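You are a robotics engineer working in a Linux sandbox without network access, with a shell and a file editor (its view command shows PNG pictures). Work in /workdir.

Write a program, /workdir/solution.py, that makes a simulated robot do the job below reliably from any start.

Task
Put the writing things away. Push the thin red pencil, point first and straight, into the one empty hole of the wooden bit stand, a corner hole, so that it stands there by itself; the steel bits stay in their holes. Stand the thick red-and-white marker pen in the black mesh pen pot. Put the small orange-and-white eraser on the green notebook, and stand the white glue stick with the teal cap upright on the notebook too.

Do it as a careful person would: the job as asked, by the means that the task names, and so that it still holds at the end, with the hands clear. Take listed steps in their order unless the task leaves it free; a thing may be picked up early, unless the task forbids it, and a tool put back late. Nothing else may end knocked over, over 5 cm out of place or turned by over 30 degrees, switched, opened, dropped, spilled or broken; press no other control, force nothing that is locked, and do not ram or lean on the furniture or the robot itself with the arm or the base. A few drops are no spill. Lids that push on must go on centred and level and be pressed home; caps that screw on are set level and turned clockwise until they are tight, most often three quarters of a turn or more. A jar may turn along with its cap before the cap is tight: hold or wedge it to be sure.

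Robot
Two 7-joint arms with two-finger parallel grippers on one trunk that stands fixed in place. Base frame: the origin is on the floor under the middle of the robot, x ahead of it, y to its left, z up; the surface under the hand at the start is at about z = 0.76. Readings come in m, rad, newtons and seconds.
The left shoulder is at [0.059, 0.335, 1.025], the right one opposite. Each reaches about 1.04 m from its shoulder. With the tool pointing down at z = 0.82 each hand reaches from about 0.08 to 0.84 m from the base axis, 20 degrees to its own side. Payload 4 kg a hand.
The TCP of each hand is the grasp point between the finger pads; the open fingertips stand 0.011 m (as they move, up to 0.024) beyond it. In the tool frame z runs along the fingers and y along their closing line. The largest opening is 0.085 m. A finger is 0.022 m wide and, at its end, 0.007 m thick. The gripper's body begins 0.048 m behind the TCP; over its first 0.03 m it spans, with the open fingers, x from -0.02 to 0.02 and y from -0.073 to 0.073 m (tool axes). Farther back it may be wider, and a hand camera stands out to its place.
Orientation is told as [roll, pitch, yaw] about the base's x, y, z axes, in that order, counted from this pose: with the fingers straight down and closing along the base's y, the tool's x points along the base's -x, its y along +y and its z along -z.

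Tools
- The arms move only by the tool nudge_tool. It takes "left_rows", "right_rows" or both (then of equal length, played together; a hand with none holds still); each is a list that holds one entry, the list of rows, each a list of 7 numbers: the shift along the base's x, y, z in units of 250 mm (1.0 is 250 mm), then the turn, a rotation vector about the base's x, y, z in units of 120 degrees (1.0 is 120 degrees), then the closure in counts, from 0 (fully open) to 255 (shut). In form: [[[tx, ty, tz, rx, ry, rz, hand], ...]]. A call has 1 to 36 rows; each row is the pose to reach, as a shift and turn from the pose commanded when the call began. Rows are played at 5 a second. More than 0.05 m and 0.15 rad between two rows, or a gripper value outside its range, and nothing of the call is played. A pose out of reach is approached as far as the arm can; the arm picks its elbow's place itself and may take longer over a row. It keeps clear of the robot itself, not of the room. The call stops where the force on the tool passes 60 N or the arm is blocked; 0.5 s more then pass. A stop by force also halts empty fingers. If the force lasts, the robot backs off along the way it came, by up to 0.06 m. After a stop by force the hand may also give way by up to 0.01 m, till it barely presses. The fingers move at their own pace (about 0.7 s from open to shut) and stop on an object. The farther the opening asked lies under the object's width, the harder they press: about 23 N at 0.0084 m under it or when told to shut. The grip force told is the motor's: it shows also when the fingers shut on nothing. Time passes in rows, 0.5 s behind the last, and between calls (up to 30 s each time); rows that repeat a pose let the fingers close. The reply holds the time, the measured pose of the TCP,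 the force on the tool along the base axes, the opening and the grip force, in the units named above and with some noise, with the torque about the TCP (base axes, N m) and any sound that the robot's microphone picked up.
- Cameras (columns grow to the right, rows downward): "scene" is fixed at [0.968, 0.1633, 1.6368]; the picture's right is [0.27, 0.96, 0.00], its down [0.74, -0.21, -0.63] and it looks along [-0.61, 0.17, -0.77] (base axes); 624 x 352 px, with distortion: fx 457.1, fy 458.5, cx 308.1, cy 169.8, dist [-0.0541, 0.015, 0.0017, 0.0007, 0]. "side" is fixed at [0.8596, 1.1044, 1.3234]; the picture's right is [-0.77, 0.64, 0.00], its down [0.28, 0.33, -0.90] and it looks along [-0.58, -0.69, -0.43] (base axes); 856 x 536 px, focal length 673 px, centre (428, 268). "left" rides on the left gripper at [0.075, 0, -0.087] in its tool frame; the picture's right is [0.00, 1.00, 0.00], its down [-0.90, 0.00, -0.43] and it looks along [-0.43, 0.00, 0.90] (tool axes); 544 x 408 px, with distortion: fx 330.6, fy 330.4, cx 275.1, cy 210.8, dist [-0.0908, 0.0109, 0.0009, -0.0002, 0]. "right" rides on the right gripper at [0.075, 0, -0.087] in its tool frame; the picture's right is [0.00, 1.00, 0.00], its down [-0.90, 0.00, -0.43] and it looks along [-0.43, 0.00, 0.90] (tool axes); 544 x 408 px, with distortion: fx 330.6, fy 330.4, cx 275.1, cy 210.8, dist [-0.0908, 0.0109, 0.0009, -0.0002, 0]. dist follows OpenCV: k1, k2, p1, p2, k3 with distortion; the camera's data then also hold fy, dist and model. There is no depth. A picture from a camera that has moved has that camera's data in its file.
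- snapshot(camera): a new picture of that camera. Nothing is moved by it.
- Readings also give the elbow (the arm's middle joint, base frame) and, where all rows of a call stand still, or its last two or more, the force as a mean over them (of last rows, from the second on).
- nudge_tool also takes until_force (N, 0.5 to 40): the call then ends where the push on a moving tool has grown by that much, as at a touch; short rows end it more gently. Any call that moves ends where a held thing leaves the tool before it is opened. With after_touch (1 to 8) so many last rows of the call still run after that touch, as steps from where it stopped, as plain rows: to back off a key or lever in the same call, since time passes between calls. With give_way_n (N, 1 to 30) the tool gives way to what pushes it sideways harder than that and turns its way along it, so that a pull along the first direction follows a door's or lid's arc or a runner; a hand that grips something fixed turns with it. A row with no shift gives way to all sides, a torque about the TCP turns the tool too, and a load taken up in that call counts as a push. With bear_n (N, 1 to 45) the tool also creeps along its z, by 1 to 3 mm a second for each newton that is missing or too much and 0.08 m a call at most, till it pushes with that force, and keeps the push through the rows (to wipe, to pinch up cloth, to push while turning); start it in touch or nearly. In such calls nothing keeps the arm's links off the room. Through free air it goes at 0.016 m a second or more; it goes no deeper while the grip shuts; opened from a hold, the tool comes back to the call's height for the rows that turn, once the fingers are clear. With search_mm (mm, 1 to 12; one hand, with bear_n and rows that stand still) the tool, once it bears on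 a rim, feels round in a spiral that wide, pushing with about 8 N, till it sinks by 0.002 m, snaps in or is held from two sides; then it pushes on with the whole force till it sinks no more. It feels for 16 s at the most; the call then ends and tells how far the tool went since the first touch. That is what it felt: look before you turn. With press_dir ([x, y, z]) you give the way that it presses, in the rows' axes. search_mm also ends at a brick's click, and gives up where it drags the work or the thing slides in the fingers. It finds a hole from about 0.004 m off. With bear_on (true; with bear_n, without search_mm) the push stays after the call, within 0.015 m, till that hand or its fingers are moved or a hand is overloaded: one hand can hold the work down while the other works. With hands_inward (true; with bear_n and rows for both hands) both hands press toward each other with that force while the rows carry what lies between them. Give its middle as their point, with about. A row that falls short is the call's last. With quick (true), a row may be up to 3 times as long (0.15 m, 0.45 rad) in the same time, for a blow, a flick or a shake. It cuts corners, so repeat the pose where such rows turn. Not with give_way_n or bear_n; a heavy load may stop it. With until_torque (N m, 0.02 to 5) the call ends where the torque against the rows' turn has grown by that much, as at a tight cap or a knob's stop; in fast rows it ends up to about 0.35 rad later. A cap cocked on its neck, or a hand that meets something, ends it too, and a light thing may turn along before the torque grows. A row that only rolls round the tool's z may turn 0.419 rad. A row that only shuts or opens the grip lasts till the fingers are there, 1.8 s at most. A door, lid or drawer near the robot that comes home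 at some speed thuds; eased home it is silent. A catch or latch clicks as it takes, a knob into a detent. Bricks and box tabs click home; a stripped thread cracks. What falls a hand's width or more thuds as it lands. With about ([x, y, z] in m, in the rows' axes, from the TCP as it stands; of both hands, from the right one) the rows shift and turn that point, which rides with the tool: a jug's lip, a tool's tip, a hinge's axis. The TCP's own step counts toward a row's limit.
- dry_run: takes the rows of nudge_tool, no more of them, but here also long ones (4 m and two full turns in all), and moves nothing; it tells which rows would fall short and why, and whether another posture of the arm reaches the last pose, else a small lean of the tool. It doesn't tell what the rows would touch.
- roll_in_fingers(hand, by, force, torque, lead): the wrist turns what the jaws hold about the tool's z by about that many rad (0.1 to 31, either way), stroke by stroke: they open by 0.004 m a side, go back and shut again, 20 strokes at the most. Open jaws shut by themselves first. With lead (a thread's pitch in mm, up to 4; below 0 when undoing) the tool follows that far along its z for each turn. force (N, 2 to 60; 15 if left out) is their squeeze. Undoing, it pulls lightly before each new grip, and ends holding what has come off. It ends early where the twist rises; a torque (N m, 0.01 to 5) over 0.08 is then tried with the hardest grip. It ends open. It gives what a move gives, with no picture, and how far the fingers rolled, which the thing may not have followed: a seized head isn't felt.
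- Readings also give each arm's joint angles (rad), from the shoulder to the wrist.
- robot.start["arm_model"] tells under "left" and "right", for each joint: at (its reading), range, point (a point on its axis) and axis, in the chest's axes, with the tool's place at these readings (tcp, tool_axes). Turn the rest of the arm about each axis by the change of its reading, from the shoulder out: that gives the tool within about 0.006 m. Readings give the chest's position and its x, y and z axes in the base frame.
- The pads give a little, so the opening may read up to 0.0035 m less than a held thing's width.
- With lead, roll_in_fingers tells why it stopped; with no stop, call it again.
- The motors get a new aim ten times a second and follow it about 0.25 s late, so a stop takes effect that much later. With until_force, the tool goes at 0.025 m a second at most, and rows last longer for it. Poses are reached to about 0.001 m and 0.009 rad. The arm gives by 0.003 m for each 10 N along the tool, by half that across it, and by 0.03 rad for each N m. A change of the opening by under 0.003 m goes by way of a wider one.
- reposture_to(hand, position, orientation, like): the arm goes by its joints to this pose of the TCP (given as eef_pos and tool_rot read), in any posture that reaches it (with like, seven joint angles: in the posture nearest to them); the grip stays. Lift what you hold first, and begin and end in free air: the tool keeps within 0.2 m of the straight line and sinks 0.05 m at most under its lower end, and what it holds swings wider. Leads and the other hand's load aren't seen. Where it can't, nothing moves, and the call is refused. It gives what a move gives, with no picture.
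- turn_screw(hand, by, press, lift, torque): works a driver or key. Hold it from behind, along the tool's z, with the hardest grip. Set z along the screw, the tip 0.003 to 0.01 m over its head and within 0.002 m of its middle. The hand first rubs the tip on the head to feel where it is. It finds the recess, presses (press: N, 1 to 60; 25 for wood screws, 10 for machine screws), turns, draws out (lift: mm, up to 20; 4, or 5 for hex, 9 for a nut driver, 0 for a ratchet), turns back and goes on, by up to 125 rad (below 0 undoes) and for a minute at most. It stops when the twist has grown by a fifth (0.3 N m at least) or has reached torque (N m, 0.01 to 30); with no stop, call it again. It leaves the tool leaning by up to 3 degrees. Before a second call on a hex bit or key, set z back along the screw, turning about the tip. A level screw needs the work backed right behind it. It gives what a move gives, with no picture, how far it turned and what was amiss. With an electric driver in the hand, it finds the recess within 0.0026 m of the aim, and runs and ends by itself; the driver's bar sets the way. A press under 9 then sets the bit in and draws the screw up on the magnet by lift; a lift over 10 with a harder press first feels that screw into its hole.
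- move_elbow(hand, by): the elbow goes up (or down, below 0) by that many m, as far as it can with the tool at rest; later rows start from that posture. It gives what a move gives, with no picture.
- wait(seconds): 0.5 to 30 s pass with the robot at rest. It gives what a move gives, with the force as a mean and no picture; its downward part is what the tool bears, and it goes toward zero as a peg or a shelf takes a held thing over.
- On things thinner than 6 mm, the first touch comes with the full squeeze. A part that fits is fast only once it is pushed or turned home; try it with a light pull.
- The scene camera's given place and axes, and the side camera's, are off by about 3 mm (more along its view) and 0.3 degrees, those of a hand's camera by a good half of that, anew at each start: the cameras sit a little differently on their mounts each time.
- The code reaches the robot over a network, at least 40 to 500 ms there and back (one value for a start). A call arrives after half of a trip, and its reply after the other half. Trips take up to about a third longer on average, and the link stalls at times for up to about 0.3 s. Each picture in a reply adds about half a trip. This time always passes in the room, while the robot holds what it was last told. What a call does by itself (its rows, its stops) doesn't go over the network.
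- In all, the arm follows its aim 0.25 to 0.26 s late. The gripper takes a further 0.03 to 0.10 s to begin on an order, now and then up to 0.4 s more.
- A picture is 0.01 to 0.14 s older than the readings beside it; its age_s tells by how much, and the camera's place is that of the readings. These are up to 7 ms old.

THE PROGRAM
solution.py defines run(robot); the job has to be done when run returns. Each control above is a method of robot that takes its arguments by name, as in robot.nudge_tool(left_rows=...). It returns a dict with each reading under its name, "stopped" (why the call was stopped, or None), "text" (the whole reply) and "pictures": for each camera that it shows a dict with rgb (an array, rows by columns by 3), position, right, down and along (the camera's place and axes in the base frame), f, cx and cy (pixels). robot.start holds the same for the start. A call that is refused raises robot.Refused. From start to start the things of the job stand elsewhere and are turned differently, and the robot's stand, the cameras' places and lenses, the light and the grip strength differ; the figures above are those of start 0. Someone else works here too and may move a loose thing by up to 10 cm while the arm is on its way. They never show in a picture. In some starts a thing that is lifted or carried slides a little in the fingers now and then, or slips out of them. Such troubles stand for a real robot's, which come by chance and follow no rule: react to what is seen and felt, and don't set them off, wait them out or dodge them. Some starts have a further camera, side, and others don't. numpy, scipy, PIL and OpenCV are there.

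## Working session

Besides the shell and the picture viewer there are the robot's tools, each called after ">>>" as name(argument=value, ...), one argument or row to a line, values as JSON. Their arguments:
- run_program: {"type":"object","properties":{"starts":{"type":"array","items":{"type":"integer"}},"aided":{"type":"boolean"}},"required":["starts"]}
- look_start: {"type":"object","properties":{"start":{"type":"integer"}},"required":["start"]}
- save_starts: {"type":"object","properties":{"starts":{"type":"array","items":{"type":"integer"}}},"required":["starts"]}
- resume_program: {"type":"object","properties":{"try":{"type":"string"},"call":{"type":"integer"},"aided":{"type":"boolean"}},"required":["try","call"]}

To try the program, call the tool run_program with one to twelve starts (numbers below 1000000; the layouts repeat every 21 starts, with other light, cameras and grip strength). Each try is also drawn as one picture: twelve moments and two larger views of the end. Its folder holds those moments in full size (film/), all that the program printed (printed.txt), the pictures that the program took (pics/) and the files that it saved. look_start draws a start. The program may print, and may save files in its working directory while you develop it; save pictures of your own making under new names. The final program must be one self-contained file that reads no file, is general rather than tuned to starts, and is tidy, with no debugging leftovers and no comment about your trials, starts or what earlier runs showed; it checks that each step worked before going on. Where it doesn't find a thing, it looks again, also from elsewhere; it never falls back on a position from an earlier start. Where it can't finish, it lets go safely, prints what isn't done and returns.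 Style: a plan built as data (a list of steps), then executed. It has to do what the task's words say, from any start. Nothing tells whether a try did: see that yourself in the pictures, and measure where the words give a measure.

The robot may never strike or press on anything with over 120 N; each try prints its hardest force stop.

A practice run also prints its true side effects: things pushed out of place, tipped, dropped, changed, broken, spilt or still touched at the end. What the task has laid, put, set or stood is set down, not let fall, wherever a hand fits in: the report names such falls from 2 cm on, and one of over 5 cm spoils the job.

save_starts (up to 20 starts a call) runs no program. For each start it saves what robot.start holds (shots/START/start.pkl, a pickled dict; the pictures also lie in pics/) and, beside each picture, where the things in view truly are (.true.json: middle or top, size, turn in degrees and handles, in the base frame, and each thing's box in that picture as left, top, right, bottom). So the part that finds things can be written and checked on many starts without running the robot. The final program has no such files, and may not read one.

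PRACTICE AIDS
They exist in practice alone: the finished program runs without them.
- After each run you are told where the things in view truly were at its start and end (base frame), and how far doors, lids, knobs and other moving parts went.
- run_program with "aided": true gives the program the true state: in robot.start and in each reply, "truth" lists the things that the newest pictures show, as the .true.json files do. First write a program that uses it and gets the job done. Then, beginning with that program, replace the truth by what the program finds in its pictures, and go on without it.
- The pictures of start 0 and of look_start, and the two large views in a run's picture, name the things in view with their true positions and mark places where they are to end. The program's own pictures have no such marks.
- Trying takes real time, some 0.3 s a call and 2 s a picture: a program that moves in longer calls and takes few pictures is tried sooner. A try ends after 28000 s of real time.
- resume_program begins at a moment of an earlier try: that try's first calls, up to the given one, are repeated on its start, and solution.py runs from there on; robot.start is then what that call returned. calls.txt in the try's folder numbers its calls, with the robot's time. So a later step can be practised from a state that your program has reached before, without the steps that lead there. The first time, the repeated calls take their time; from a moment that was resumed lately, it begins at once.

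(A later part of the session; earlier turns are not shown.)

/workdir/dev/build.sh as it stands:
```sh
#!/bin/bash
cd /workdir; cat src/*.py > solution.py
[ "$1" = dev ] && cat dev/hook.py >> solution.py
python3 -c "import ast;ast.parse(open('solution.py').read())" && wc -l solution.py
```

```bash
cd /workdir && grep -v 'best_route\|dry' runs/048_start174/log.txt | cut -c1-190 | grep -v '^    see \(pot\|glue\|marker\|eraser\|notebook\)' | sed -n 1,75p
```

```text
>>> ['arm_model', 'chest axes', 'chest position', 'pictures', 'stopped', 'text', 'time_s', 'truth']
    see pencil 0.86 [0.513 0.401] err [-5 -9 -14] 7.4
    see stand 0.91 [0.466 0.434] err [-4 4 0] 0.4
#2 t61.1 nudge l n11 p[0.4668 0.3771 0.9083] y90 t11 w0.0852 f[0.9 -0.6 -0.6] q[-0.3 1.9 0.4 0.9 -1.9]
#3 snap left
    see stand 0.95 [0.469 0.431] err [-1 1 0] -0.6
    see stand 0.57 [0.472 0.430] err [2 -0 0] 1.1
    emptiness [0.59 0.16 0.28 0.18] true 0 cpu 0.0
#4 snap left
    see pencil 0.97 [0.520 0.411] err [2 1 -14] -0.1
    best_grip left [0.55 0.38 0.79 2.37 0.79] w0.0076 cost 4.5 cpu 0.1
#6 t64.5 nudge l n9 p[0.5855 0.3471 0.9010] y136 t26 w0.0332 f[0.1 0.7 0.2] q[-0.0 1.0 0.3 1.6 -2.5]
#7 snap left
    see pencil 0.83 [0.517 0.408] err [-1 -2 -14] 2.4
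    best_grip left [0.55 0.38 0.79 2.42 0.79] w0.0076 cost 5.0 cpu 0.1
#9 t67.2 nudge l n6 p[0.5482 0.3788 0.8028] y138 t45 w0.0332 f[0.3 0.8 0.1] q[0.1 0.9 0.3 1.7 -2.6]
#10 snap left
    see pencil 0.75 [0.518 0.410] err [-0 -0 -14] 2.0
    best_grip left [0.55 0.38 0.79 2.41 0.79] w0.0076 cost 4.7 cpu 0.0
#11 t70.0 nudge l n9 uf p[0.5510 0.3806 0.7843] y138 t45 w0.0332 f[-0.1 -0.2 0.0] q[0.1 0.9 0.3 1.7 -2.6] STOP stopped in row 9 (left hand): the force on the tool changed by as much as was a
#12 t71.2 nudge l n1 p[0.5513 0.3803 0.7851] y138 t45 w0.0078 f[0.6 -0.3 2.0] q[0.1 0.9 0.3 1.7 -2.6]
#13 snap left
    paint_ends [-33.51 100.94 1.33 1.71] cpu 0.0
#14 t72.8 nudge l n4 p[0.5523 0.3807 0.8244] y138 t45 w0.0071 f[0.0 -0.2 -0.1] q[0.1 0.9 0.3 1.7 -2.6]
#16 t78.1 nudge l n19 p[0.5086 0.3830 0.9811] y1 t30 w0.0071 f[-0.6 -1.5 0.2] q[-1.1 2.1 0.5 0.4 -0.3]
#17 t82.6 nudge l n19 p[0.3625 0.3592 0.8237] y-89 t45 w0.0071 f[0.1 0.2 -0.9] q[-1.5 2.0 0.8 1.1 1.2]
#18 t86.5 nudge l n20 uf p[0.3646 0.3604 0.7850] y-89 t45 w0.0071 f[-0.7 0.9 1.6] q[-1.4 2.0 0.8 1.0 1.3] STOP stopped in row 17 (left hand): the force on the tool changed by as much as was 
    see pencil 1.00 [0.365 0.316] err [-153 -94 -14] 133.0
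#19 t87.7 nudge l n1 p[0.3646 0.3604 0.7850] y-89 t45 w0.0281 f[-0.2 -0.1 0.1] q[-1.4 2.0 0.8 1.0 1.3]
#20 t89.1 nudge l n4 p[0.3645 0.3588 0.8144] y-89 t45 w0.0281 f[-0.7 -0.2 0.8] q[-1.4 2.0 0.8 1.0 1.3]
>>>   the pencil lay aslant on something
#21 t90.7 nudge l n5 p[0.3639 0.3599 0.8837] y-89 t45 w0.0281 f[-0.5 0.1 0.4] q[-1.6 2.0 0.6 1.1 1.2]
    best_grip left [0.36 0.36 0.79 -1.55 0.79] w0.0076 cost 6.7 cpu 0.1
#23 t92.9 nudge l n5 p[0.3631 0.4386 0.8725] y-89 t41 w0.0335 f[0.1 -0.3 -0.7] q[-1.6 1.9 0.7 1.3 1.4]
#24 snap left
      TRUTH pencil [0.518 0.410 0.778] -> [0.366 0.315 0.764] yaw 138.0->-89.0 tilt 108 z [0.759, 0.769]
    see pencil 0.99 [0.365 0.317] err [-1 2 -0] -0.1
    best_grip left [0.36 0.36 0.79 -1.56 0.79] w0.0076 cost 6.7 cpu 0.0
#26 t95.3 nudge l n5 p[0.3667 0.3601 0.8045] y-89 t45 w0.0335 f[-0.2 -0.6 0.3] q[-1.4 2.0 0.8 1.0 1.3]
#27 snap left
    see pencil 0.99 [0.365 0.317] err [-1 2 -0] 0.3
    best_grip left [0.36 0.36 0.79 -1.55 0.79] w0.0076 cost 6.7 cpu 0.0
#28 t98.4 nudge l n10 uf p[0.3628 0.3601 0.7841] y-89 t45 w0.0335 f[0.2 1.0 0.8] q[-1.4 2.0 0.8 1.0 1.3] STOP stopped in row 10 (left hand): the force on the tool changed by as much as was a
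#29 t99.6 nudge l n1 p[0.3621 0.3601 0.7849] y-89 t45 w0.0063 f[-1.6 -0.2 2.6] q[-1.4 2.0 0.8 1.0 1.3]
#30 snap left
    paint_ends [-61.31 72.65 2.07 -0.87] cpu 0.0
#31 t101.2 nudge l n4 p[0.3620 0.3598 0.8225] y-89 t45 w0.0063 f[0.4 -0.2 0.3] q[-1.5 2.0 0.8 1.0 1.3]
#33 t103.8 nudge l n15 p[0.3853 0.4004 0.9616] y-51 t31 w0.0 f[-0.5 -1.3 0.1] q[-1.7 2.1 0.5 0.9 0.7] STOP stopped in row 8 (left hand): the held thing left the tool; the commanded pose is n
>>>   the pencil slipped out of the fingers
#34 t105.0 nudge l n1 p[0.3851 0.4009 0.9609] y-51 t31 w0.0299 f[1.0 -0.4 -0.6] q[-1.7 2.1 0.5 0.9 0.7]
#35 t106.6 nudge l n5 p[0.3846 0.3991 1.0322] y-52 t31 w0.0299 f[0.2 0.2 0.0] q[-1.9 2.0 0.4 1.0 0.7]
#36 snap left
      TRUTH pencil [0.364 0.315 0.764] -> [0.372 0.321 0.764] yaw -88.0->-79.0 tilt 112 z [0.759, 0.769]
    see pencil 0.98 [0.373 0.322] err [1 1 -0] -0.7
    best_grip left [0.37 0.36 0.79 -1.39 0.79] w0.0076 cost 6.7 cpu 0.1
#38 t109.5 nudge l n7 p[0.3505 0.4441 0.8716] y-80 t40 w0.0339 f[-0.1 0.5 0.3] q[-1.6 2.0 0.7 1.2 1.2]
#39 snap left
    see pencil 0.99 [0.371 0.322] err [-1 1 -0] -0.3
    best_grip left [0.36 0.36 0.79 -1.38 0.79] w0.0076 cost 6.7 cpu 0.0
#41 t111.8 nudge l n5 p[0.3650 0.3657 0.8043] y-79 t45 w0.0339 f[-0.3 0.6 0.5] q[-1.4 2.1 0.8 0.9 1.1]
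#42 snap left
    see pencil 0.99 [0.370 0.322] err [-2 1 -0] -0.3
    best_grip left [0.36 0.36 0.79 -1.38 0.79] w0.0076 cost 6.7 cpu 0.1
#43 t114.8 nudge l n10 uf p[0.3609 0.3626 0.7841] y-79 t45 w0.0339 f[-0.3 -0.1 1.3] q[-1.4 2.1 0.9 0.9 1.1] STOP stopped in row 10 (left hand): the force on the tool changed by as much as wa
#44 t116.0 nudge l n1 p[0.3613 0.3622 0.7849] y-80 t45 w0.0067 f[0.6 0.4 3.3] q[-1.4 2.1 0.9 0.9 1.1]
#45 snap left
      TRUTH pencil [0.372 0.321 0.764] -> [0.369 0.320 0.764] yaw -79.0->-80.0 tilt 103 z [0.759, 0.768]
    paint_ends [-61.21 72.72 0.97 2.18] cpu 0.0
#46 t117.5 nudge l n4 p[0.3608 0.3648 0.8240] y-80 t45 w0.0067 f[-0.8 0.2 0.3] q[-1.4 2.1 0.8 0.9 1.1]
#48 t121.7 nudge l n15 p[0.4191 0.5150 0.9618] y7 t1 w0.0067 f[0.1 -0.5 -0.4] q[-1.1 1.8 0.5 1.2 -0.2]
#49 t125.3 nudge l n15 p[0.4745 0.5487 0.9347] y91 t-45 w0.0067 f[-0.3 -0.2 -0.1] q[-0.7 1.2 -0.1 1.6 -1.0]
#50 snap left
      TRUTH pencil [0.369 0.320 0.764] -> [0.475 0.528 0.891] yaw -80.0->1.0 tilt 91 z [0.805, 0.977]
    centre_hole 0.96 shift [-1.2 1.8] err [0.1 1.1] cpu 0.0
    emptiness [0.48] true 0 cpu 0.0
```

```bash
cd /workdir && dev/build.sh dev && mkdir -p dev/src_048 && cp src/*.py dev/src_048/ && cat dev/sum.py | head -40
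```

```text
2007 solution.py
# one line per run folder: printed messages, time, final truth
import sys,glob,re,pickle,numpy as np
for d in sorted(glob.glob(f'/workdir/runs/{sys.argv[1]}_start*'),key=lambda d:int(d.split('start')[-1])):
    log=open(d+'/log.txt').read(); t=re.findall(r'#\d+ t([\d.]+)',log)
    msgs=[]; now=0
    for l in log.splitlines():
        m=re.match(r'#(\d+) t([\d.]+)',l)
        if m: now=f'#{m[1]}'
        if l.startswith('>>>'): msgs.append(f"{now} {l[3:].strip()}")
        if 'LAID ANEW' in l: msgs.append(f'{now} ANEW')
        if 'Traceback' in l: msgs.append('CRASH')
    print(d.split('/')[-1],t[-1] if t else '', 'lost',log.count('LOST'),'dry',log.count(' dry '),'|','; '.join(msgs))
```

>>> run_program(
  starts=[180,181,182,183,184,185,186,187,188,189,190,191],
  aided=true,
)

```text
start 180: the program ran to its end; ended at 162 s after 105 calls; force stops 0; side effects: none; picture: runs/049_start180/film.png
truly, at the start (base frame, m): pencil middle [0.32, 0.45, 0.764], turned -90.0 degrees; stand hole for the size eight star bit top [0.407, 0.528, 0.77], turned -90.0 degrees; marker pen middle [0.32, 0.65, 0.769], turned -90.0 degrees; pen pot middle [0.33, 0.221, 0.809], turned 152.0 degrees; eraser middle [0.355, 0.925, 0.766], turned -94.0 degrees; notebook middle [0.676, 0.694, 0.766], turned 113.0 degrees; glue stick middle [0.441, 0.154, 0.808], turned 51.0 degrees; small cross bit middle [0.407, 0.432, 0.783], turned 0.0 degrees; size twenty star bit middle [0.407, 0.456, 0.783], turned 0.0 degrees; size fifteen star bit middle [0.407, 0.48, 0.783], turned 0.0 degrees; four millimetre hex bit middle [0.433, 0.456, 0.783], turned 0.0 degrees; narrow flat bit middle [0.433, 0.432, 0.783], turned 0.0 degrees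; size ten star bit middle [0.407, 0.504, 0.783], turned 0.0 degrees; three millimetre hex bit middle [0.433, 0.48, 0.783], turned 0.0 degrees; two and a half millimetre hex bit middle [0.433, 0.504, 0.783], turned 0.0 degrees; two millimetre hex bit middle [0.433, 0.528, 0.783], turned 0.0 degrees
truly, at the end (base frame, m): pencil middle [0.403, 0.53, 0.856], turned -19.0 degrees; stand hole for the size eight star bit top [0.406, 0.528, 0.77], turned -90.0 degrees; marker pen middle [0.33, 0.215, 0.831], turned -110.0 degrees; pen pot middle [0.33, 0.221, 0.809], turned 152.0 degrees; eraser middle [0.638, 0.687, 0.779], turned -158.0 degrees; notebook middle [0.676, 0.694, 0.766], turned 113.0 degrees; glue stick middle [0.714, 0.678, 0.821], turned -30.0 degrees; two millimetre hex bit middle [0.432, 0.528, 0.783], turned 0.0 degrees; size ten star bit middle [0.406, 0.504, 0.783], turned 1.0 degrees; two and a half millimetre hex bit middle [0.432, 0.504, 0.783], turned 0.0 degrees; size fifteen star bit middle [0.406, 0.48, 0.783], turned 1.0 degrees

start 181: the program ran to its end; ended at 203 s after 124 calls; force stops 0; side effects: none; picture: runs/049_start181/film.png
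truly, at the start (base frame, m): pencil middle [0.509, -0.014, 0.764], turned -135.0 degrees; stand hole for the size eight star bit top [0.626, -0.021, 0.77], turned -135.0 degrees; marker pen middle [0.651, 0.127, 0.769], turned -135.0 degrees; pen pot middle [0.325, -0.189, 0.809], turned 68.0 degrees; eraser middle [0.894, 0.221, 0.766], turned 119.0 degrees; notebook middle [0.838, 0.056, 0.766], turned 132.0 degrees; glue stick middle [0.552, -0.163, 0.808], turned 170.0 degrees; small cross bit middle [0.558, -0.088, 0.783], turned -45.0 degrees; narrow flat bit middle [0.576, -0.107, 0.783], turned -45.0 degrees; size ten star bit middle [0.609, -0.037, 0.783], turned -45.0 degrees; size twenty star bit middle [0.575, -0.071, 0.783], turned -45.0 degrees
truly, at the end (base frame, m): pencil middle [0.628, -0.026, 0.856], turned 97.0 degrees; stand hole for the size eight star bit top [0.628, -0.022, 0.77], turned -136.0 degrees; marker pen middle [0.323, -0.186, 0.831], turned -118.0 degrees; pen pot middle [0.325, -0.189, 0.809], turned 68.0 degrees; eraser middle [0.82, 0.001, 0.779], turned 117.0 degrees; notebook middle [0.838, 0.056, 0.766], turned 132.0 degrees; glue stick middle [0.815, 0.079, 0.821], turned -117.0 degrees; right lamp switch middle [0.571, -1.018, 1.124], turned to 9.0 degrees (shut -9.0, open 9.0); ring light switch middle [0.61, -0.978, 1.124], turned to 9.0 degrees (shut -9.0, open 9.0)
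truly, parts that move: right lamp switch turns from -9 (shut) to 9 (open) degrees: 9 at the start, 9 to 9 on the way, 9 at the end; ring light switch turns from -9 (shut) to 9 (open) degrees: 9 at the start, 9 to 9 on the way, 9 at the end

start 182: the program ran to its end; ended at 167 s after 116 calls; force stops 0; side effects: none; picture: runs/049_start182/film.png
truly, at the start (base frame, m): pencil middle [0.509, 0.057, 0.764], turned -135.0 degrees; stand hole for the size eight star bit top [0.626, 0.05, 0.77], turned -135.0 degrees; marker pen middle [0.651, 0.198, 0.769], turned -135.0 degrees; pen pot middle [0.335, -0.171, 0.809], turned -73.0 degrees; eraser middle [0.727, 0.27, 0.766], turned 126.0 degrees; notebook middle [0.868, -0.03, 0.766], turned 54.0 degrees; glue stick middle [0.495, 0.089, 0.808], turned 123.0 degrees; right slotted screw middle [0.564, -0.261, 0.777], turned -129.0 degrees; screw test block middle [0.587, -0.233, 0.77], turned -129.0 degrees; small cross bit middle [0.558, -0.018, 0.783], turned -45.0 degrees; narrow flat bit middle [0.576, -0.036, 0.783], turned -45.0 degrees; four millimetre hex bit middle [0.593, -0.019, 0.783], turned -45.0 degrees; size twenty star bit middle [0.575, -0.001, 0.783], turned -45.0 degrees; three millimetre hex bit middle [0.61, -0.002, 0.783], turned -45.0 degrees; size fifteen star bit middle [0.592, 0.016, 0.783], turned -45.0 degrees; magnetic bit handle middle [0.678, -0.162, 0.771], turned -44.0 degrees
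truly, at the end (base frame, m): pencil middle [0.627, 0.046, 0.856], turned 118.0 degrees; stand hole for the size eight star bit top [0.627, 0.049, 0.77], turned -136.0 degrees; marker pen middle [0.337, -0.169, 0.831], turned -125.0 degrees; pen pot middle [0.335, -0.171, 0.809], turned -73.0 degrees; eraser middle [0.833, 0.0, 0.779], turned 144.0 degrees; notebook middle [0.868, -0.03, 0.766], turned 54.0 degrees; glue stick middle [0.87, -0.068, 0.821], turned 177.0 degrees; right lamp switch middle [0.571, -0.947, 1.124], turned to 9.0 degrees (shut -9.0, open 9.0); ring light switch middle [0.61, -0.907, 1.124], turned to 9.0 degrees (shut -9.0, open 9.0); left lamp switch middle [0.65, -0.868, 1.124], turned to 9.0 degrees (shut -9.0, open 9.0)
truly, parts that move: right lamp switch turns from -9 (shut) to 9 (open) degrees: 9 at the start, 9 to 9 on the way, 9 at the end; ring light switch turns from -9 (shut) to 9 (open) degrees: 9 at the start, 9 to 9 on the way, 9 at the end; left lamp switch turns from -9 (shut) to 9 (open) degrees: 9 at the start, 9 to 9 on the way, 9 at the end

start 183: the program ran to its end; ended at 159 s after 100 calls; force stops 0; side effects: none; picture: runs/049_start183/film.png
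truly, at the start (base frame, m): pencil middle [0.544, -0.049, 0.764], turned -135.0 degrees; stand hole for the size eight star bit top [0.661, -0.056, 0.77], turned -135.0 degrees; marker pen middle [0.686, 0.092, 0.769], turned -135.0 degrees; pen pot middle [0.537, -0.262, 0.809], turned -13.0 degrees; eraser middle [0.776, 0.228, 0.766], turned -57.0 degrees; notebook middle [0.875, 0.006, 0.766], turned 49.0 degrees; glue stick middle [0.531, -0.012, 0.808], turned -165.0 degrees; small cross bit middle [0.593, -0.124, 0.783], turned -45.0 degrees; narrow flat bit middle [0.612, -0.142, 0.783], turned -45.0 degrees; size twenty star bit middle [0.61, -0.107, 0.783], turned -45.0 degrees; four millimetre hex bit middle [0.629, -0.125, 0.783], turned -45.0 degrees; size fifteen star bit middle [0.627, -0.09, 0.783], turned -45.0 degrees; three millimetre hex bit middle [0.646, -0.108, 0.783], turned -45.0 degrees; size ten star bit middle [0.644, -0.073, 0.783], turned -45.0 degrees; bit stand middle [0.636, -0.099, 0.769], turned -135.0 degrees; two and a half millimetre hex bit middle [0.663, -0.091, 0.783], turned -45.0 degrees
truly, at the end (base frame, m): pencil middle [0.662, -0.06, 0.856], turned 103.0 degrees; stand hole for the size eight star bit top [0.661, -0.056, 0.77], turned -135.0 degrees; marker pen middle [0.535, -0.26, 0.831], turned -70.0 degrees; pen pot middle [0.537, -0.263, 0.809], turned -13.0 degrees; eraser middle [0.84, 0.043, 0.779], turned -10.0 degrees; notebook middle [0.875, 0.006, 0.766], turned 49.0 degrees; glue stick middle [0.893, -0.01, 0.821], turned -175.0 degrees

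start 184: the program ran to its end; ended at 169 s after 107 calls; force stops 0; side effects: none; picture: runs/049_start184/film.png
truly, at the start (base frame, m): pencil middle [0.544, 0.021, 0.764], turned -135.0 degrees; stand hole for the size eight star bit top [0.661, 0.015, 0.77], turned -135.0 degrees; marker pen middle [0.686, 0.163, 0.769], turned -135.0 degrees; pen pot middle [0.498, -0.226, 0.809], turned 71.0 degrees; eraser middle [0.836, 0.364, 0.766], turned -159.0 degrees; notebook middle [0.928, -0.006, 0.766], turned -122.0 degrees; glue stick middle [0.355, -0.211, 0.808], turned -70.0 degrees; small cross bit middle [0.593, -0.053, 0.783], turned -45.0 degrees; narrow flat bit middle [0.612, -0.071, 0.783], turned -45.0 degrees; size twenty star bit middle [0.61, -0.036, 0.783], turned -45.0 degrees; four millimetre hex bit middle [0.629, -0.054, 0.783], turned -45.0 degrees; size fifteen star bit middle [0.627, -0.019, 0.783], turned -45.0 degrees; left slotted screw middle [0.615, -0.278, 0.777], turned -129.0 degrees; right slotted screw middle [0.6, -0.297, 0.777], turned -129.0 degrees; right cross screw middle [0.63, -0.259, 0.777], turned -129.0 degrees; three millimetre hex bit middle [0.646, -0.037, 0.783], turned -45.0 degrees
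truly, at the end (base frame, m): pencil middle [0.663, 0.009, 0.856], turned 89.0 degrees; stand hole for the size eight star bit top [0.663, 0.013, 0.77], turned -136.0 degrees; marker pen middle [0.495, -0.228, 0.831], turned -101.0 degrees; pen pot middle [0.498, -0.226, 0.809], turned 71.0 degrees; eraser middle [0.887, 0.014, 0.779], turned 164.0 degrees; notebook middle [0.928, -0.006, 0.766], turned -122.0 degrees; glue stick middle [0.95, -0.023, 0.821], turned 33.0 degrees; right lamp switch middle [0.606, -0.982, 1.124], turned to 9.0 degrees (shut -9.0, open 9.0)
truly, parts that move: right lamp switch turns from -9 (shut) to 9 (open) degrees: 9 at the start, 9 to 9 on the way, 9 at the end

start 185: the program ran to its end; ended at 343 s after 204 calls; force stops 0; side effects: none; picture: runs/049_start185/film.png
truly, at the start (base frame, m): pencil middle [0.32, 0.35, 0.764], turned -90.0 degrees; stand hole for the size eight star bit top [0.407, 0.428, 0.77], turned -90.0 degrees; marker pen middle [0.32, 0.55, 0.769], turned -90.0 degrees; pen pot middle [0.394, 0.202, 0.809], turned 10.0 degrees; eraser middle [0.318, 0.878, 0.766], turned 28.0 degrees; notebook middle [0.55, 0.579, 0.766], turned -6.0 degrees; glue stick middle [0.283, 0.297, 0.808], turned 32.0 degrees; two millimetre hex bit middle [0.433, 0.428, 0.783], turned 0.0 degrees; two and a half millimetre hex bit middle [0.433, 0.404, 0.783], turned 0.0 degrees; size ten star bit middle [0.407, 0.404, 0.783], turned 0.0 degrees; three millimetre hex bit middle [0.433, 0.38, 0.783], turned 0.0 degrees; size fifteen star bit middle [0.407, 0.38, 0.783], turned 0.0 degrees; bit stand middle [0.42, 0.38, 0.769], turned -90.0 degrees; cross screwdriver middle [0.604,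 0.415, 0.771], turned 3.0 degrees; four millimetre hex bit middle [0.433, 0.356, 0.783], turned 0.0 degrees; size twenty star bit middle [0.407, 0.356, 0.783], turned 0.0 degrees
truly, at the end (base frame, m): pencil middle [0.411, 0.422, 0.856], turned 159.0 degrees; stand hole for the size eight star bit top [0.408, 0.424, 0.77], turned -90.0 degrees; marker pen middle [0.396, 0.206, 0.831], turned -80.0 degrees; pen pot middle [0.394, 0.202, 0.809], turned 10.0 degrees; eraser middle [0.519, 0.528, 0.779], turned 57.0 degrees; notebook middle [0.55, 0.579, 0.766], turned -6.0 degrees; glue stick middle [0.557, 0.598, 0.821], turned 15.0 degrees
  the pencil didn't stand by itself
  the pencil slipped out of the fingers
  the pencil slipped out of the fingers
  the glue slipped out of the fingers
  the glue slipped out of the fingers

start 186: the program ran to its end; ended at 243 s after 171 calls; force stops 0; side effects: none; picture: runs/049_start186/film.png
truly, at the start (base frame, m): pencil middle [0.57, -0.2, 0.764], turned -90.0 degrees; stand hole for the size eight star bit top [0.657, -0.122, 0.77], turned -90.0 degrees; marker pen middle [0.57, 0.0, 0.769], turned -90.0 degrees; pen pot middle [0.618, -0.362, 0.809], turned 174.0 degrees; eraser middle [0.595, 0.394, 0.766], turned 117.0 degrees; notebook middle [0.732, 0.089, 0.766], turned -52.0 degrees; glue stick middle [0.652, -0.44, 0.808], turned -62.0 degrees; small cross bit middle [0.657, -0.218, 0.783], turned 0.0 degrees; size twenty star bit middle [0.657, -0.194, 0.783], turned 0.0 degrees; size fifteen star bit middle [0.657, -0.17, 0.783], turned 0.0 degrees; narrow flat bit middle [0.683, -0.218, 0.783], turned 0.0 degrees; four millimetre hex bit middle [0.683, -0.194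, 0.783], turned 0.0 degrees; size ten star bit middle [0.657, -0.146, 0.783], turned 0.0 degrees; three millimetre hex bit middle [0.683, -0.17, 0.783], turned 0.0 degrees; bit stand middle [0.67, -0.17, 0.769], turned -90.0 degrees; two and a half millimetre hex bit middle [0.683, -0.146, 0.783], turned 0.0 degrees
truly, at the end (base frame, m): pencil middle [0.663, -0.124, 0.856], turned 161.0 degrees; stand hole for the size eight star bit top [0.66, -0.123, 0.77], turned -91.0 degrees; marker pen middle [0.618, -0.36, 0.831], turned -58.0 degrees; pen pot middle [0.618, -0.362, 0.809], turned 174.0 degrees; eraser middle [0.792, 0.091, 0.779], turned 80.0 degrees; notebook middle [0.732, 0.089, 0.766], turned -52.0 degrees; glue stick middle [0.717, 0.075, 0.821], turned -120.0 degrees
truly, parts that move: calliper slide slides from 0 (shut) to 100 (open) mm: -0 at the start, -0 to -0 on the way, -0 at the end
  the pencil slipped out of the fingers
  the pencil slipped out of the fingers
  the glue slipped out of the fingers

start 187: the program ran to its end; ended at 170 s after 99 calls; force stops 0; side effects: none; picture: runs/049_start187/film.png
truly, at the start (base frame, m): pencil middle [0.544, 0.021, 0.764], turned -135.0 degrees; stand hole for the size eight star bit top [0.661, 0.015, 0.77], turned -135.0 degrees; marker pen middle [0.686, 0.163, 0.769], turned -135.0 degrees; pen pot middle [0.4, -0.081, 0.809], turned -59.0 degrees; eraser middle [0.617, 0.153, 0.766], turned 51.0 degrees; notebook middle [0.881, 0.038, 0.766], turned -136.0 degrees; glue stick middle [0.37, -0.192, 0.808], turned -119.0 degrees; small cross bit middle [0.593, -0.053, 0.783], turned -45.0 degrees; narrow flat bit middle [0.612, -0.071, 0.783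], turned -45.0 degrees; size twenty star bit middle [0.61, -0.036, 0.783], turned -45.0 degrees; screw test block middle [0.622, -0.269, 0.77], turned -129.0 degrees; size fifteen star bit middle [0.627, -0.019, 0.783], turned -45.0 degrees; four millimetre hex bit middle [0.629, -0.054, 0.783], turned -45.0 degrees; size ten star bit middle [0.644, -0.002, 0.783], turned -45.0 degrees; three millimetre hex bit middle [0.646, -0.037, 0.783], turned -45.0 degrees; bit stand middle [0.636, -0.028, 0.769], turned -135.0 degrees
truly, at the end (base frame, m): pencil middle [0.657, 0.015, 0.856], turned -14.0 degrees; stand hole for the size eight star bit top [0.661, 0.015, 0.77], turned -135.0 degrees; marker pen middle [0.398, -0.08, 0.831], turned -116.0 degrees; pen pot middle [0.4, -0.081, 0.809], turned -59.0 degrees; eraser middle [0.867, 0.091, 0.779], turned 13.0 degrees; notebook middle [0.881, 0.038, 0.766], turned -136.0 degrees; glue stick middle [0.892, 0.017, 0.821], turned -165.0 degrees; right lamp switch middle [0.606, -0.982, 1.124], turned to 9.0 degrees (shut -9.0, open 9.0); ring light switch middle [0.646, -0.943, 1.124], turned to 9.0 degrees (shut -9.0, open 9.0)
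truly, parts that move: right lamp switch turns from -9 (shut) to 9 (open) degrees: 9 at the start, 9 to 9 on the way, 9 at the end; ring light switch turns from -9 (shut) to 9 (open) degrees: 9 at the start, 9 to 9 on the way, 9 at the end

start 188: the program ran to its end; ended at 166 s after 102 calls; force stops 0; side effects: none; picture: runs/049_start188/film.png
truly, at the start (base frame, m): pencil middle [0.509, -0.014, 0.764], turned -135.0 degrees; stand hole for the size eight star bit top [0.626, -0.021, 0.77], turned -135.0 degrees; marker pen middle [0.651, 0.127, 0.769], turned -135.0 degrees; pen pot middle [0.445, -0.242, 0.809], turned 59.0 degrees; eraser middle [0.706, 0.245, 0.766], turned 24.0 degrees; notebook middle [0.849, -0.091, 0.766], turned -130.0 degrees; glue stick middle [0.513, -0.059, 0.808], turned -147.0 degrees; small cross bit middle [0.558, -0.088, 0.783], turned -45.0 degrees; size ten star bit middle [0.609, -0.037, 0.783], turned -45.0 degrees; size fifteen star bit middle [0.592, -0.054, 0.783], turned -45.0 degrees; narrow flat bit middle [0.576, -0.107, 0.783], turned -45.0 degrees; size twenty star bit middle [0.575, -0.071, 0.783], turned -45.0 degrees; four millimetre hex bit middle [0.593, -0.09, 0.783], turned -45.0 degrees; bit stand middle [0.601, -0.064, 0.769], turned -135.0 degrees; two and a half millimetre hex bit middle [0.627, -0.056, 0.783], turned -45.0 degrees; two millimetre hex bit middle [0.644, -0.039, 0.783], turned -45.0 degrees
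truly, at the end (base frame, m): pencil middle [0.627, -0.025, 0.856], turned 111.0 degrees; stand hole for the size eight star bit top [0.626, -0.021, 0.77], turned -135.0 degrees; marker pen middle [0.443, -0.245, 0.831], turned -102.0 degrees; pen pot middle [0.445, -0.242, 0.809], turned 59.0 degrees; eraser middle [0.813, -0.064, 0.779], turned -39.0 degrees; notebook middle [0.849, -0.091, 0.766], turned -130.0 degrees; glue stick middle [0.842, -0.134, 0.821], turned -113.0 degrees; right lamp switch middle [0.571, -1.018, 1.124], turned to 9.0 degrees (shut -9.0, open 9.0); ring light switch middle [0.61, -0.978, 1.124], turned to 9.0 degrees (shut -9.0, open 9.0)
truly, parts that move: right lamp switch turns from -9 (shut) to 9 (open) degrees: 9 at the start, 9 to 9 on the way, 9 at the end; ring light switch turns from -9 (shut) to 9 (open) degrees: 9 at the start, 9 to 9 on the way, 9 at the end

start 189: the program ran to its end; ended at 170 s after 109 calls; force stops 0; side effects: none; picture: runs/049_start189/film.png
truly, at the start (base frame, m): pencil middle [0.32, 0.35, 0.764], turned -90.0 degrees; stand hole for the size eight star bit top [0.407, 0.428, 0.77], turned -90.0 degrees; marker pen middle [0.32, 0.55, 0.769], turned -90.0 degrees; pen pot middle [0.39, 0.243, 0.809], turned 107.0 degrees; eraser middle [0.33, 0.765, 0.766], turned -62.0 degrees; notebook middle [0.55, 0.592, 0.766], turned 88.0 degrees; glue stick middle [0.436, 0.132, 0.808], turned 0.0 degrees; two millimetre hex bit middle [0.433, 0.428, 0.783], turned 0.0 degrees; size ten star bit middle [0.407, 0.404, 0.783], turned 0.0 degrees; two and a half millimetre hex bit middle [0.433, 0.404, 0.783], turned 0.0 degrees; size fifteen star bit middle [0.407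, 0.38, 0.783], turned 0.0 degrees; right slotted screw middle [0.584, 0.164, 0.777], turned -84.0 degrees; three millimetre hex bit middle [0.433, 0.38, 0.783], turned 0.0 degrees; size twenty star bit middle [0.407, 0.356, 0.783], turned 0.0 degrees; four millimetre hex bit middle [0.433, 0.356, 0.783], turned 0.0 degrees; bit stand middle [0.42, 0.38, 0.769], turned -90.0 degrees
truly, at the end (base frame, m): pencil middle [0.403, 0.43, 0.856], turned -30.0 degrees; stand hole for the size eight star bit top [0.406, 0.428, 0.77], turned -90.0 degrees; marker pen middle [0.392, 0.238, 0.831], turned -62.0 degrees; pen pot middle [0.39, 0.243, 0.809], turned 107.0 degrees; eraser middle [0.497, 0.567, 0.779], turned -108.0 degrees; notebook middle [0.55, 0.592, 0.766], turned 88.0 degrees; glue stick middle [0.57, 0.594, 0.821], turned -41.0 degrees

start 190: the program ran to its end; ended at 171 s after 98 calls; force stops 0; side effects: none; picture: runs/049_start190/film.png
truly, at the start (base frame, m): pencil middle [0.37, 0.45, 0.764], turned -90.0 degrees; stand hole for the size eight star bit top [0.457, 0.528, 0.77], turned -90.0 degrees; marker pen middle [0.37, 0.65, 0.769], turned -90.0 degrees; pen pot middle [0.453, 0.314, 0.809], turned -82.0 degrees; eraser middle [0.473, 0.959, 0.766], turned 131.0 degrees; notebook middle [0.625, 0.685, 0.766], turned -54.0 degrees; glue stick middle [0.337, 0.176, 0.808], turned 101.0 degrees; size ten star bit middle [0.457, 0.504, 0.783], turned 0.0 degrees; size fifteen star bit middle [0.457, 0.48, 0.783], turned 0.0 degrees; size twenty star bit middle [0.457, 0.456, 0.783], turned 0.0 degrees; two and a half millimetre hex bit middle [0.483, 0.504, 0.783], turned 0.0 degrees; three millimetre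 hex bit middle [0.483, 0.48, 0.783], turned 0.0 degrees; small cross bit middle [0.457, 0.432, 0.783], turned 0.0 degrees; two millimetre hex bit middle [0.483, 0.528, 0.783], turned 0.0 degrees; four millimetre hex bit middle [0.483, 0.456, 0.783], turned 0.0 degrees; narrow flat bit middle [0.483, 0.432, 0.783], turned 0.0 degrees
truly, at the end (base frame, m): pencil middle [0.46, 0.53, 0.856], turned -162.0 degrees; stand hole for the size eight star bit top [0.457, 0.528, 0.77], turned -90.0 degrees; marker pen middle [0.452, 0.31, 0.831], turned -57.0 degrees; pen pot middle [0.453, 0.314, 0.809], turned -82.0 degrees; eraser middle [0.589, 0.65, 0.779], turned 81.0 degrees; notebook middle [0.625, 0.685, 0.766], turned -54.0 degrees; glue stick middle [0.645, 0.694, 0.821], turned 72.0 degrees

start 191: the program ran to its end; ended at 170 s after 111 calls; force stops 0; side effects: none; picture: runs/049_start191/film.png
truly, at the start (base frame, m): pencil middle [0.544, 0.092, 0.764], turned -135.0 degrees; stand hole for the size eight star bit top [0.661, 0.086, 0.77], turned -135.0 degrees; marker pen middle [0.686, 0.233, 0.769], turned -135.0 degrees; pen pot middle [0.321, -0.083, 0.809], turned 14.0 degrees; eraser middle [0.808, 0.433, 0.766], turned 93.0 degrees; notebook middle [0.859, 0.159, 0.766], turned 45.0 degrees; glue stick middle [0.431, -0.052, 0.808], turned -30.0 degrees; small cross bit middle [0.593, 0.018, 0.783], turned -45.0 degrees; narrow flat bit middle [0.612, -0.001, 0.783], turned -45.0 degrees; size twenty star bit middle [0.61, 0.035, 0.783], turned -45.0 degrees; four millimetre hex bit middle [0.629, 0.016, 0.783], turned -45.0 degrees; size fifteen star bit middle [0.627, 0.052, 0.783], turned -45.0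 degrees; three millimetre hex bit middle [0.646, 0.033, 0.783], turned -45.0 degrees
truly, at the end (base frame, m): pencil middle [0.663, 0.081, 0.856], turned 121.0 degrees; stand hole for the size eight star bit top [0.662, 0.085, 0.77], turned -136.0 degrees; marker pen middle [0.316, -0.09, 0.831], turned 153.0 degrees; pen pot middle [0.321, -0.084, 0.809], turned 14.0 degrees; eraser middle [0.826, 0.197, 0.779], turned 60.0 degrees; notebook middle [0.859, 0.159, 0.766], turned 45.0 degrees; glue stick middle [0.878, 0.146, 0.821], turned 49.0 degrees
  the marker slipped out of the fingers
```

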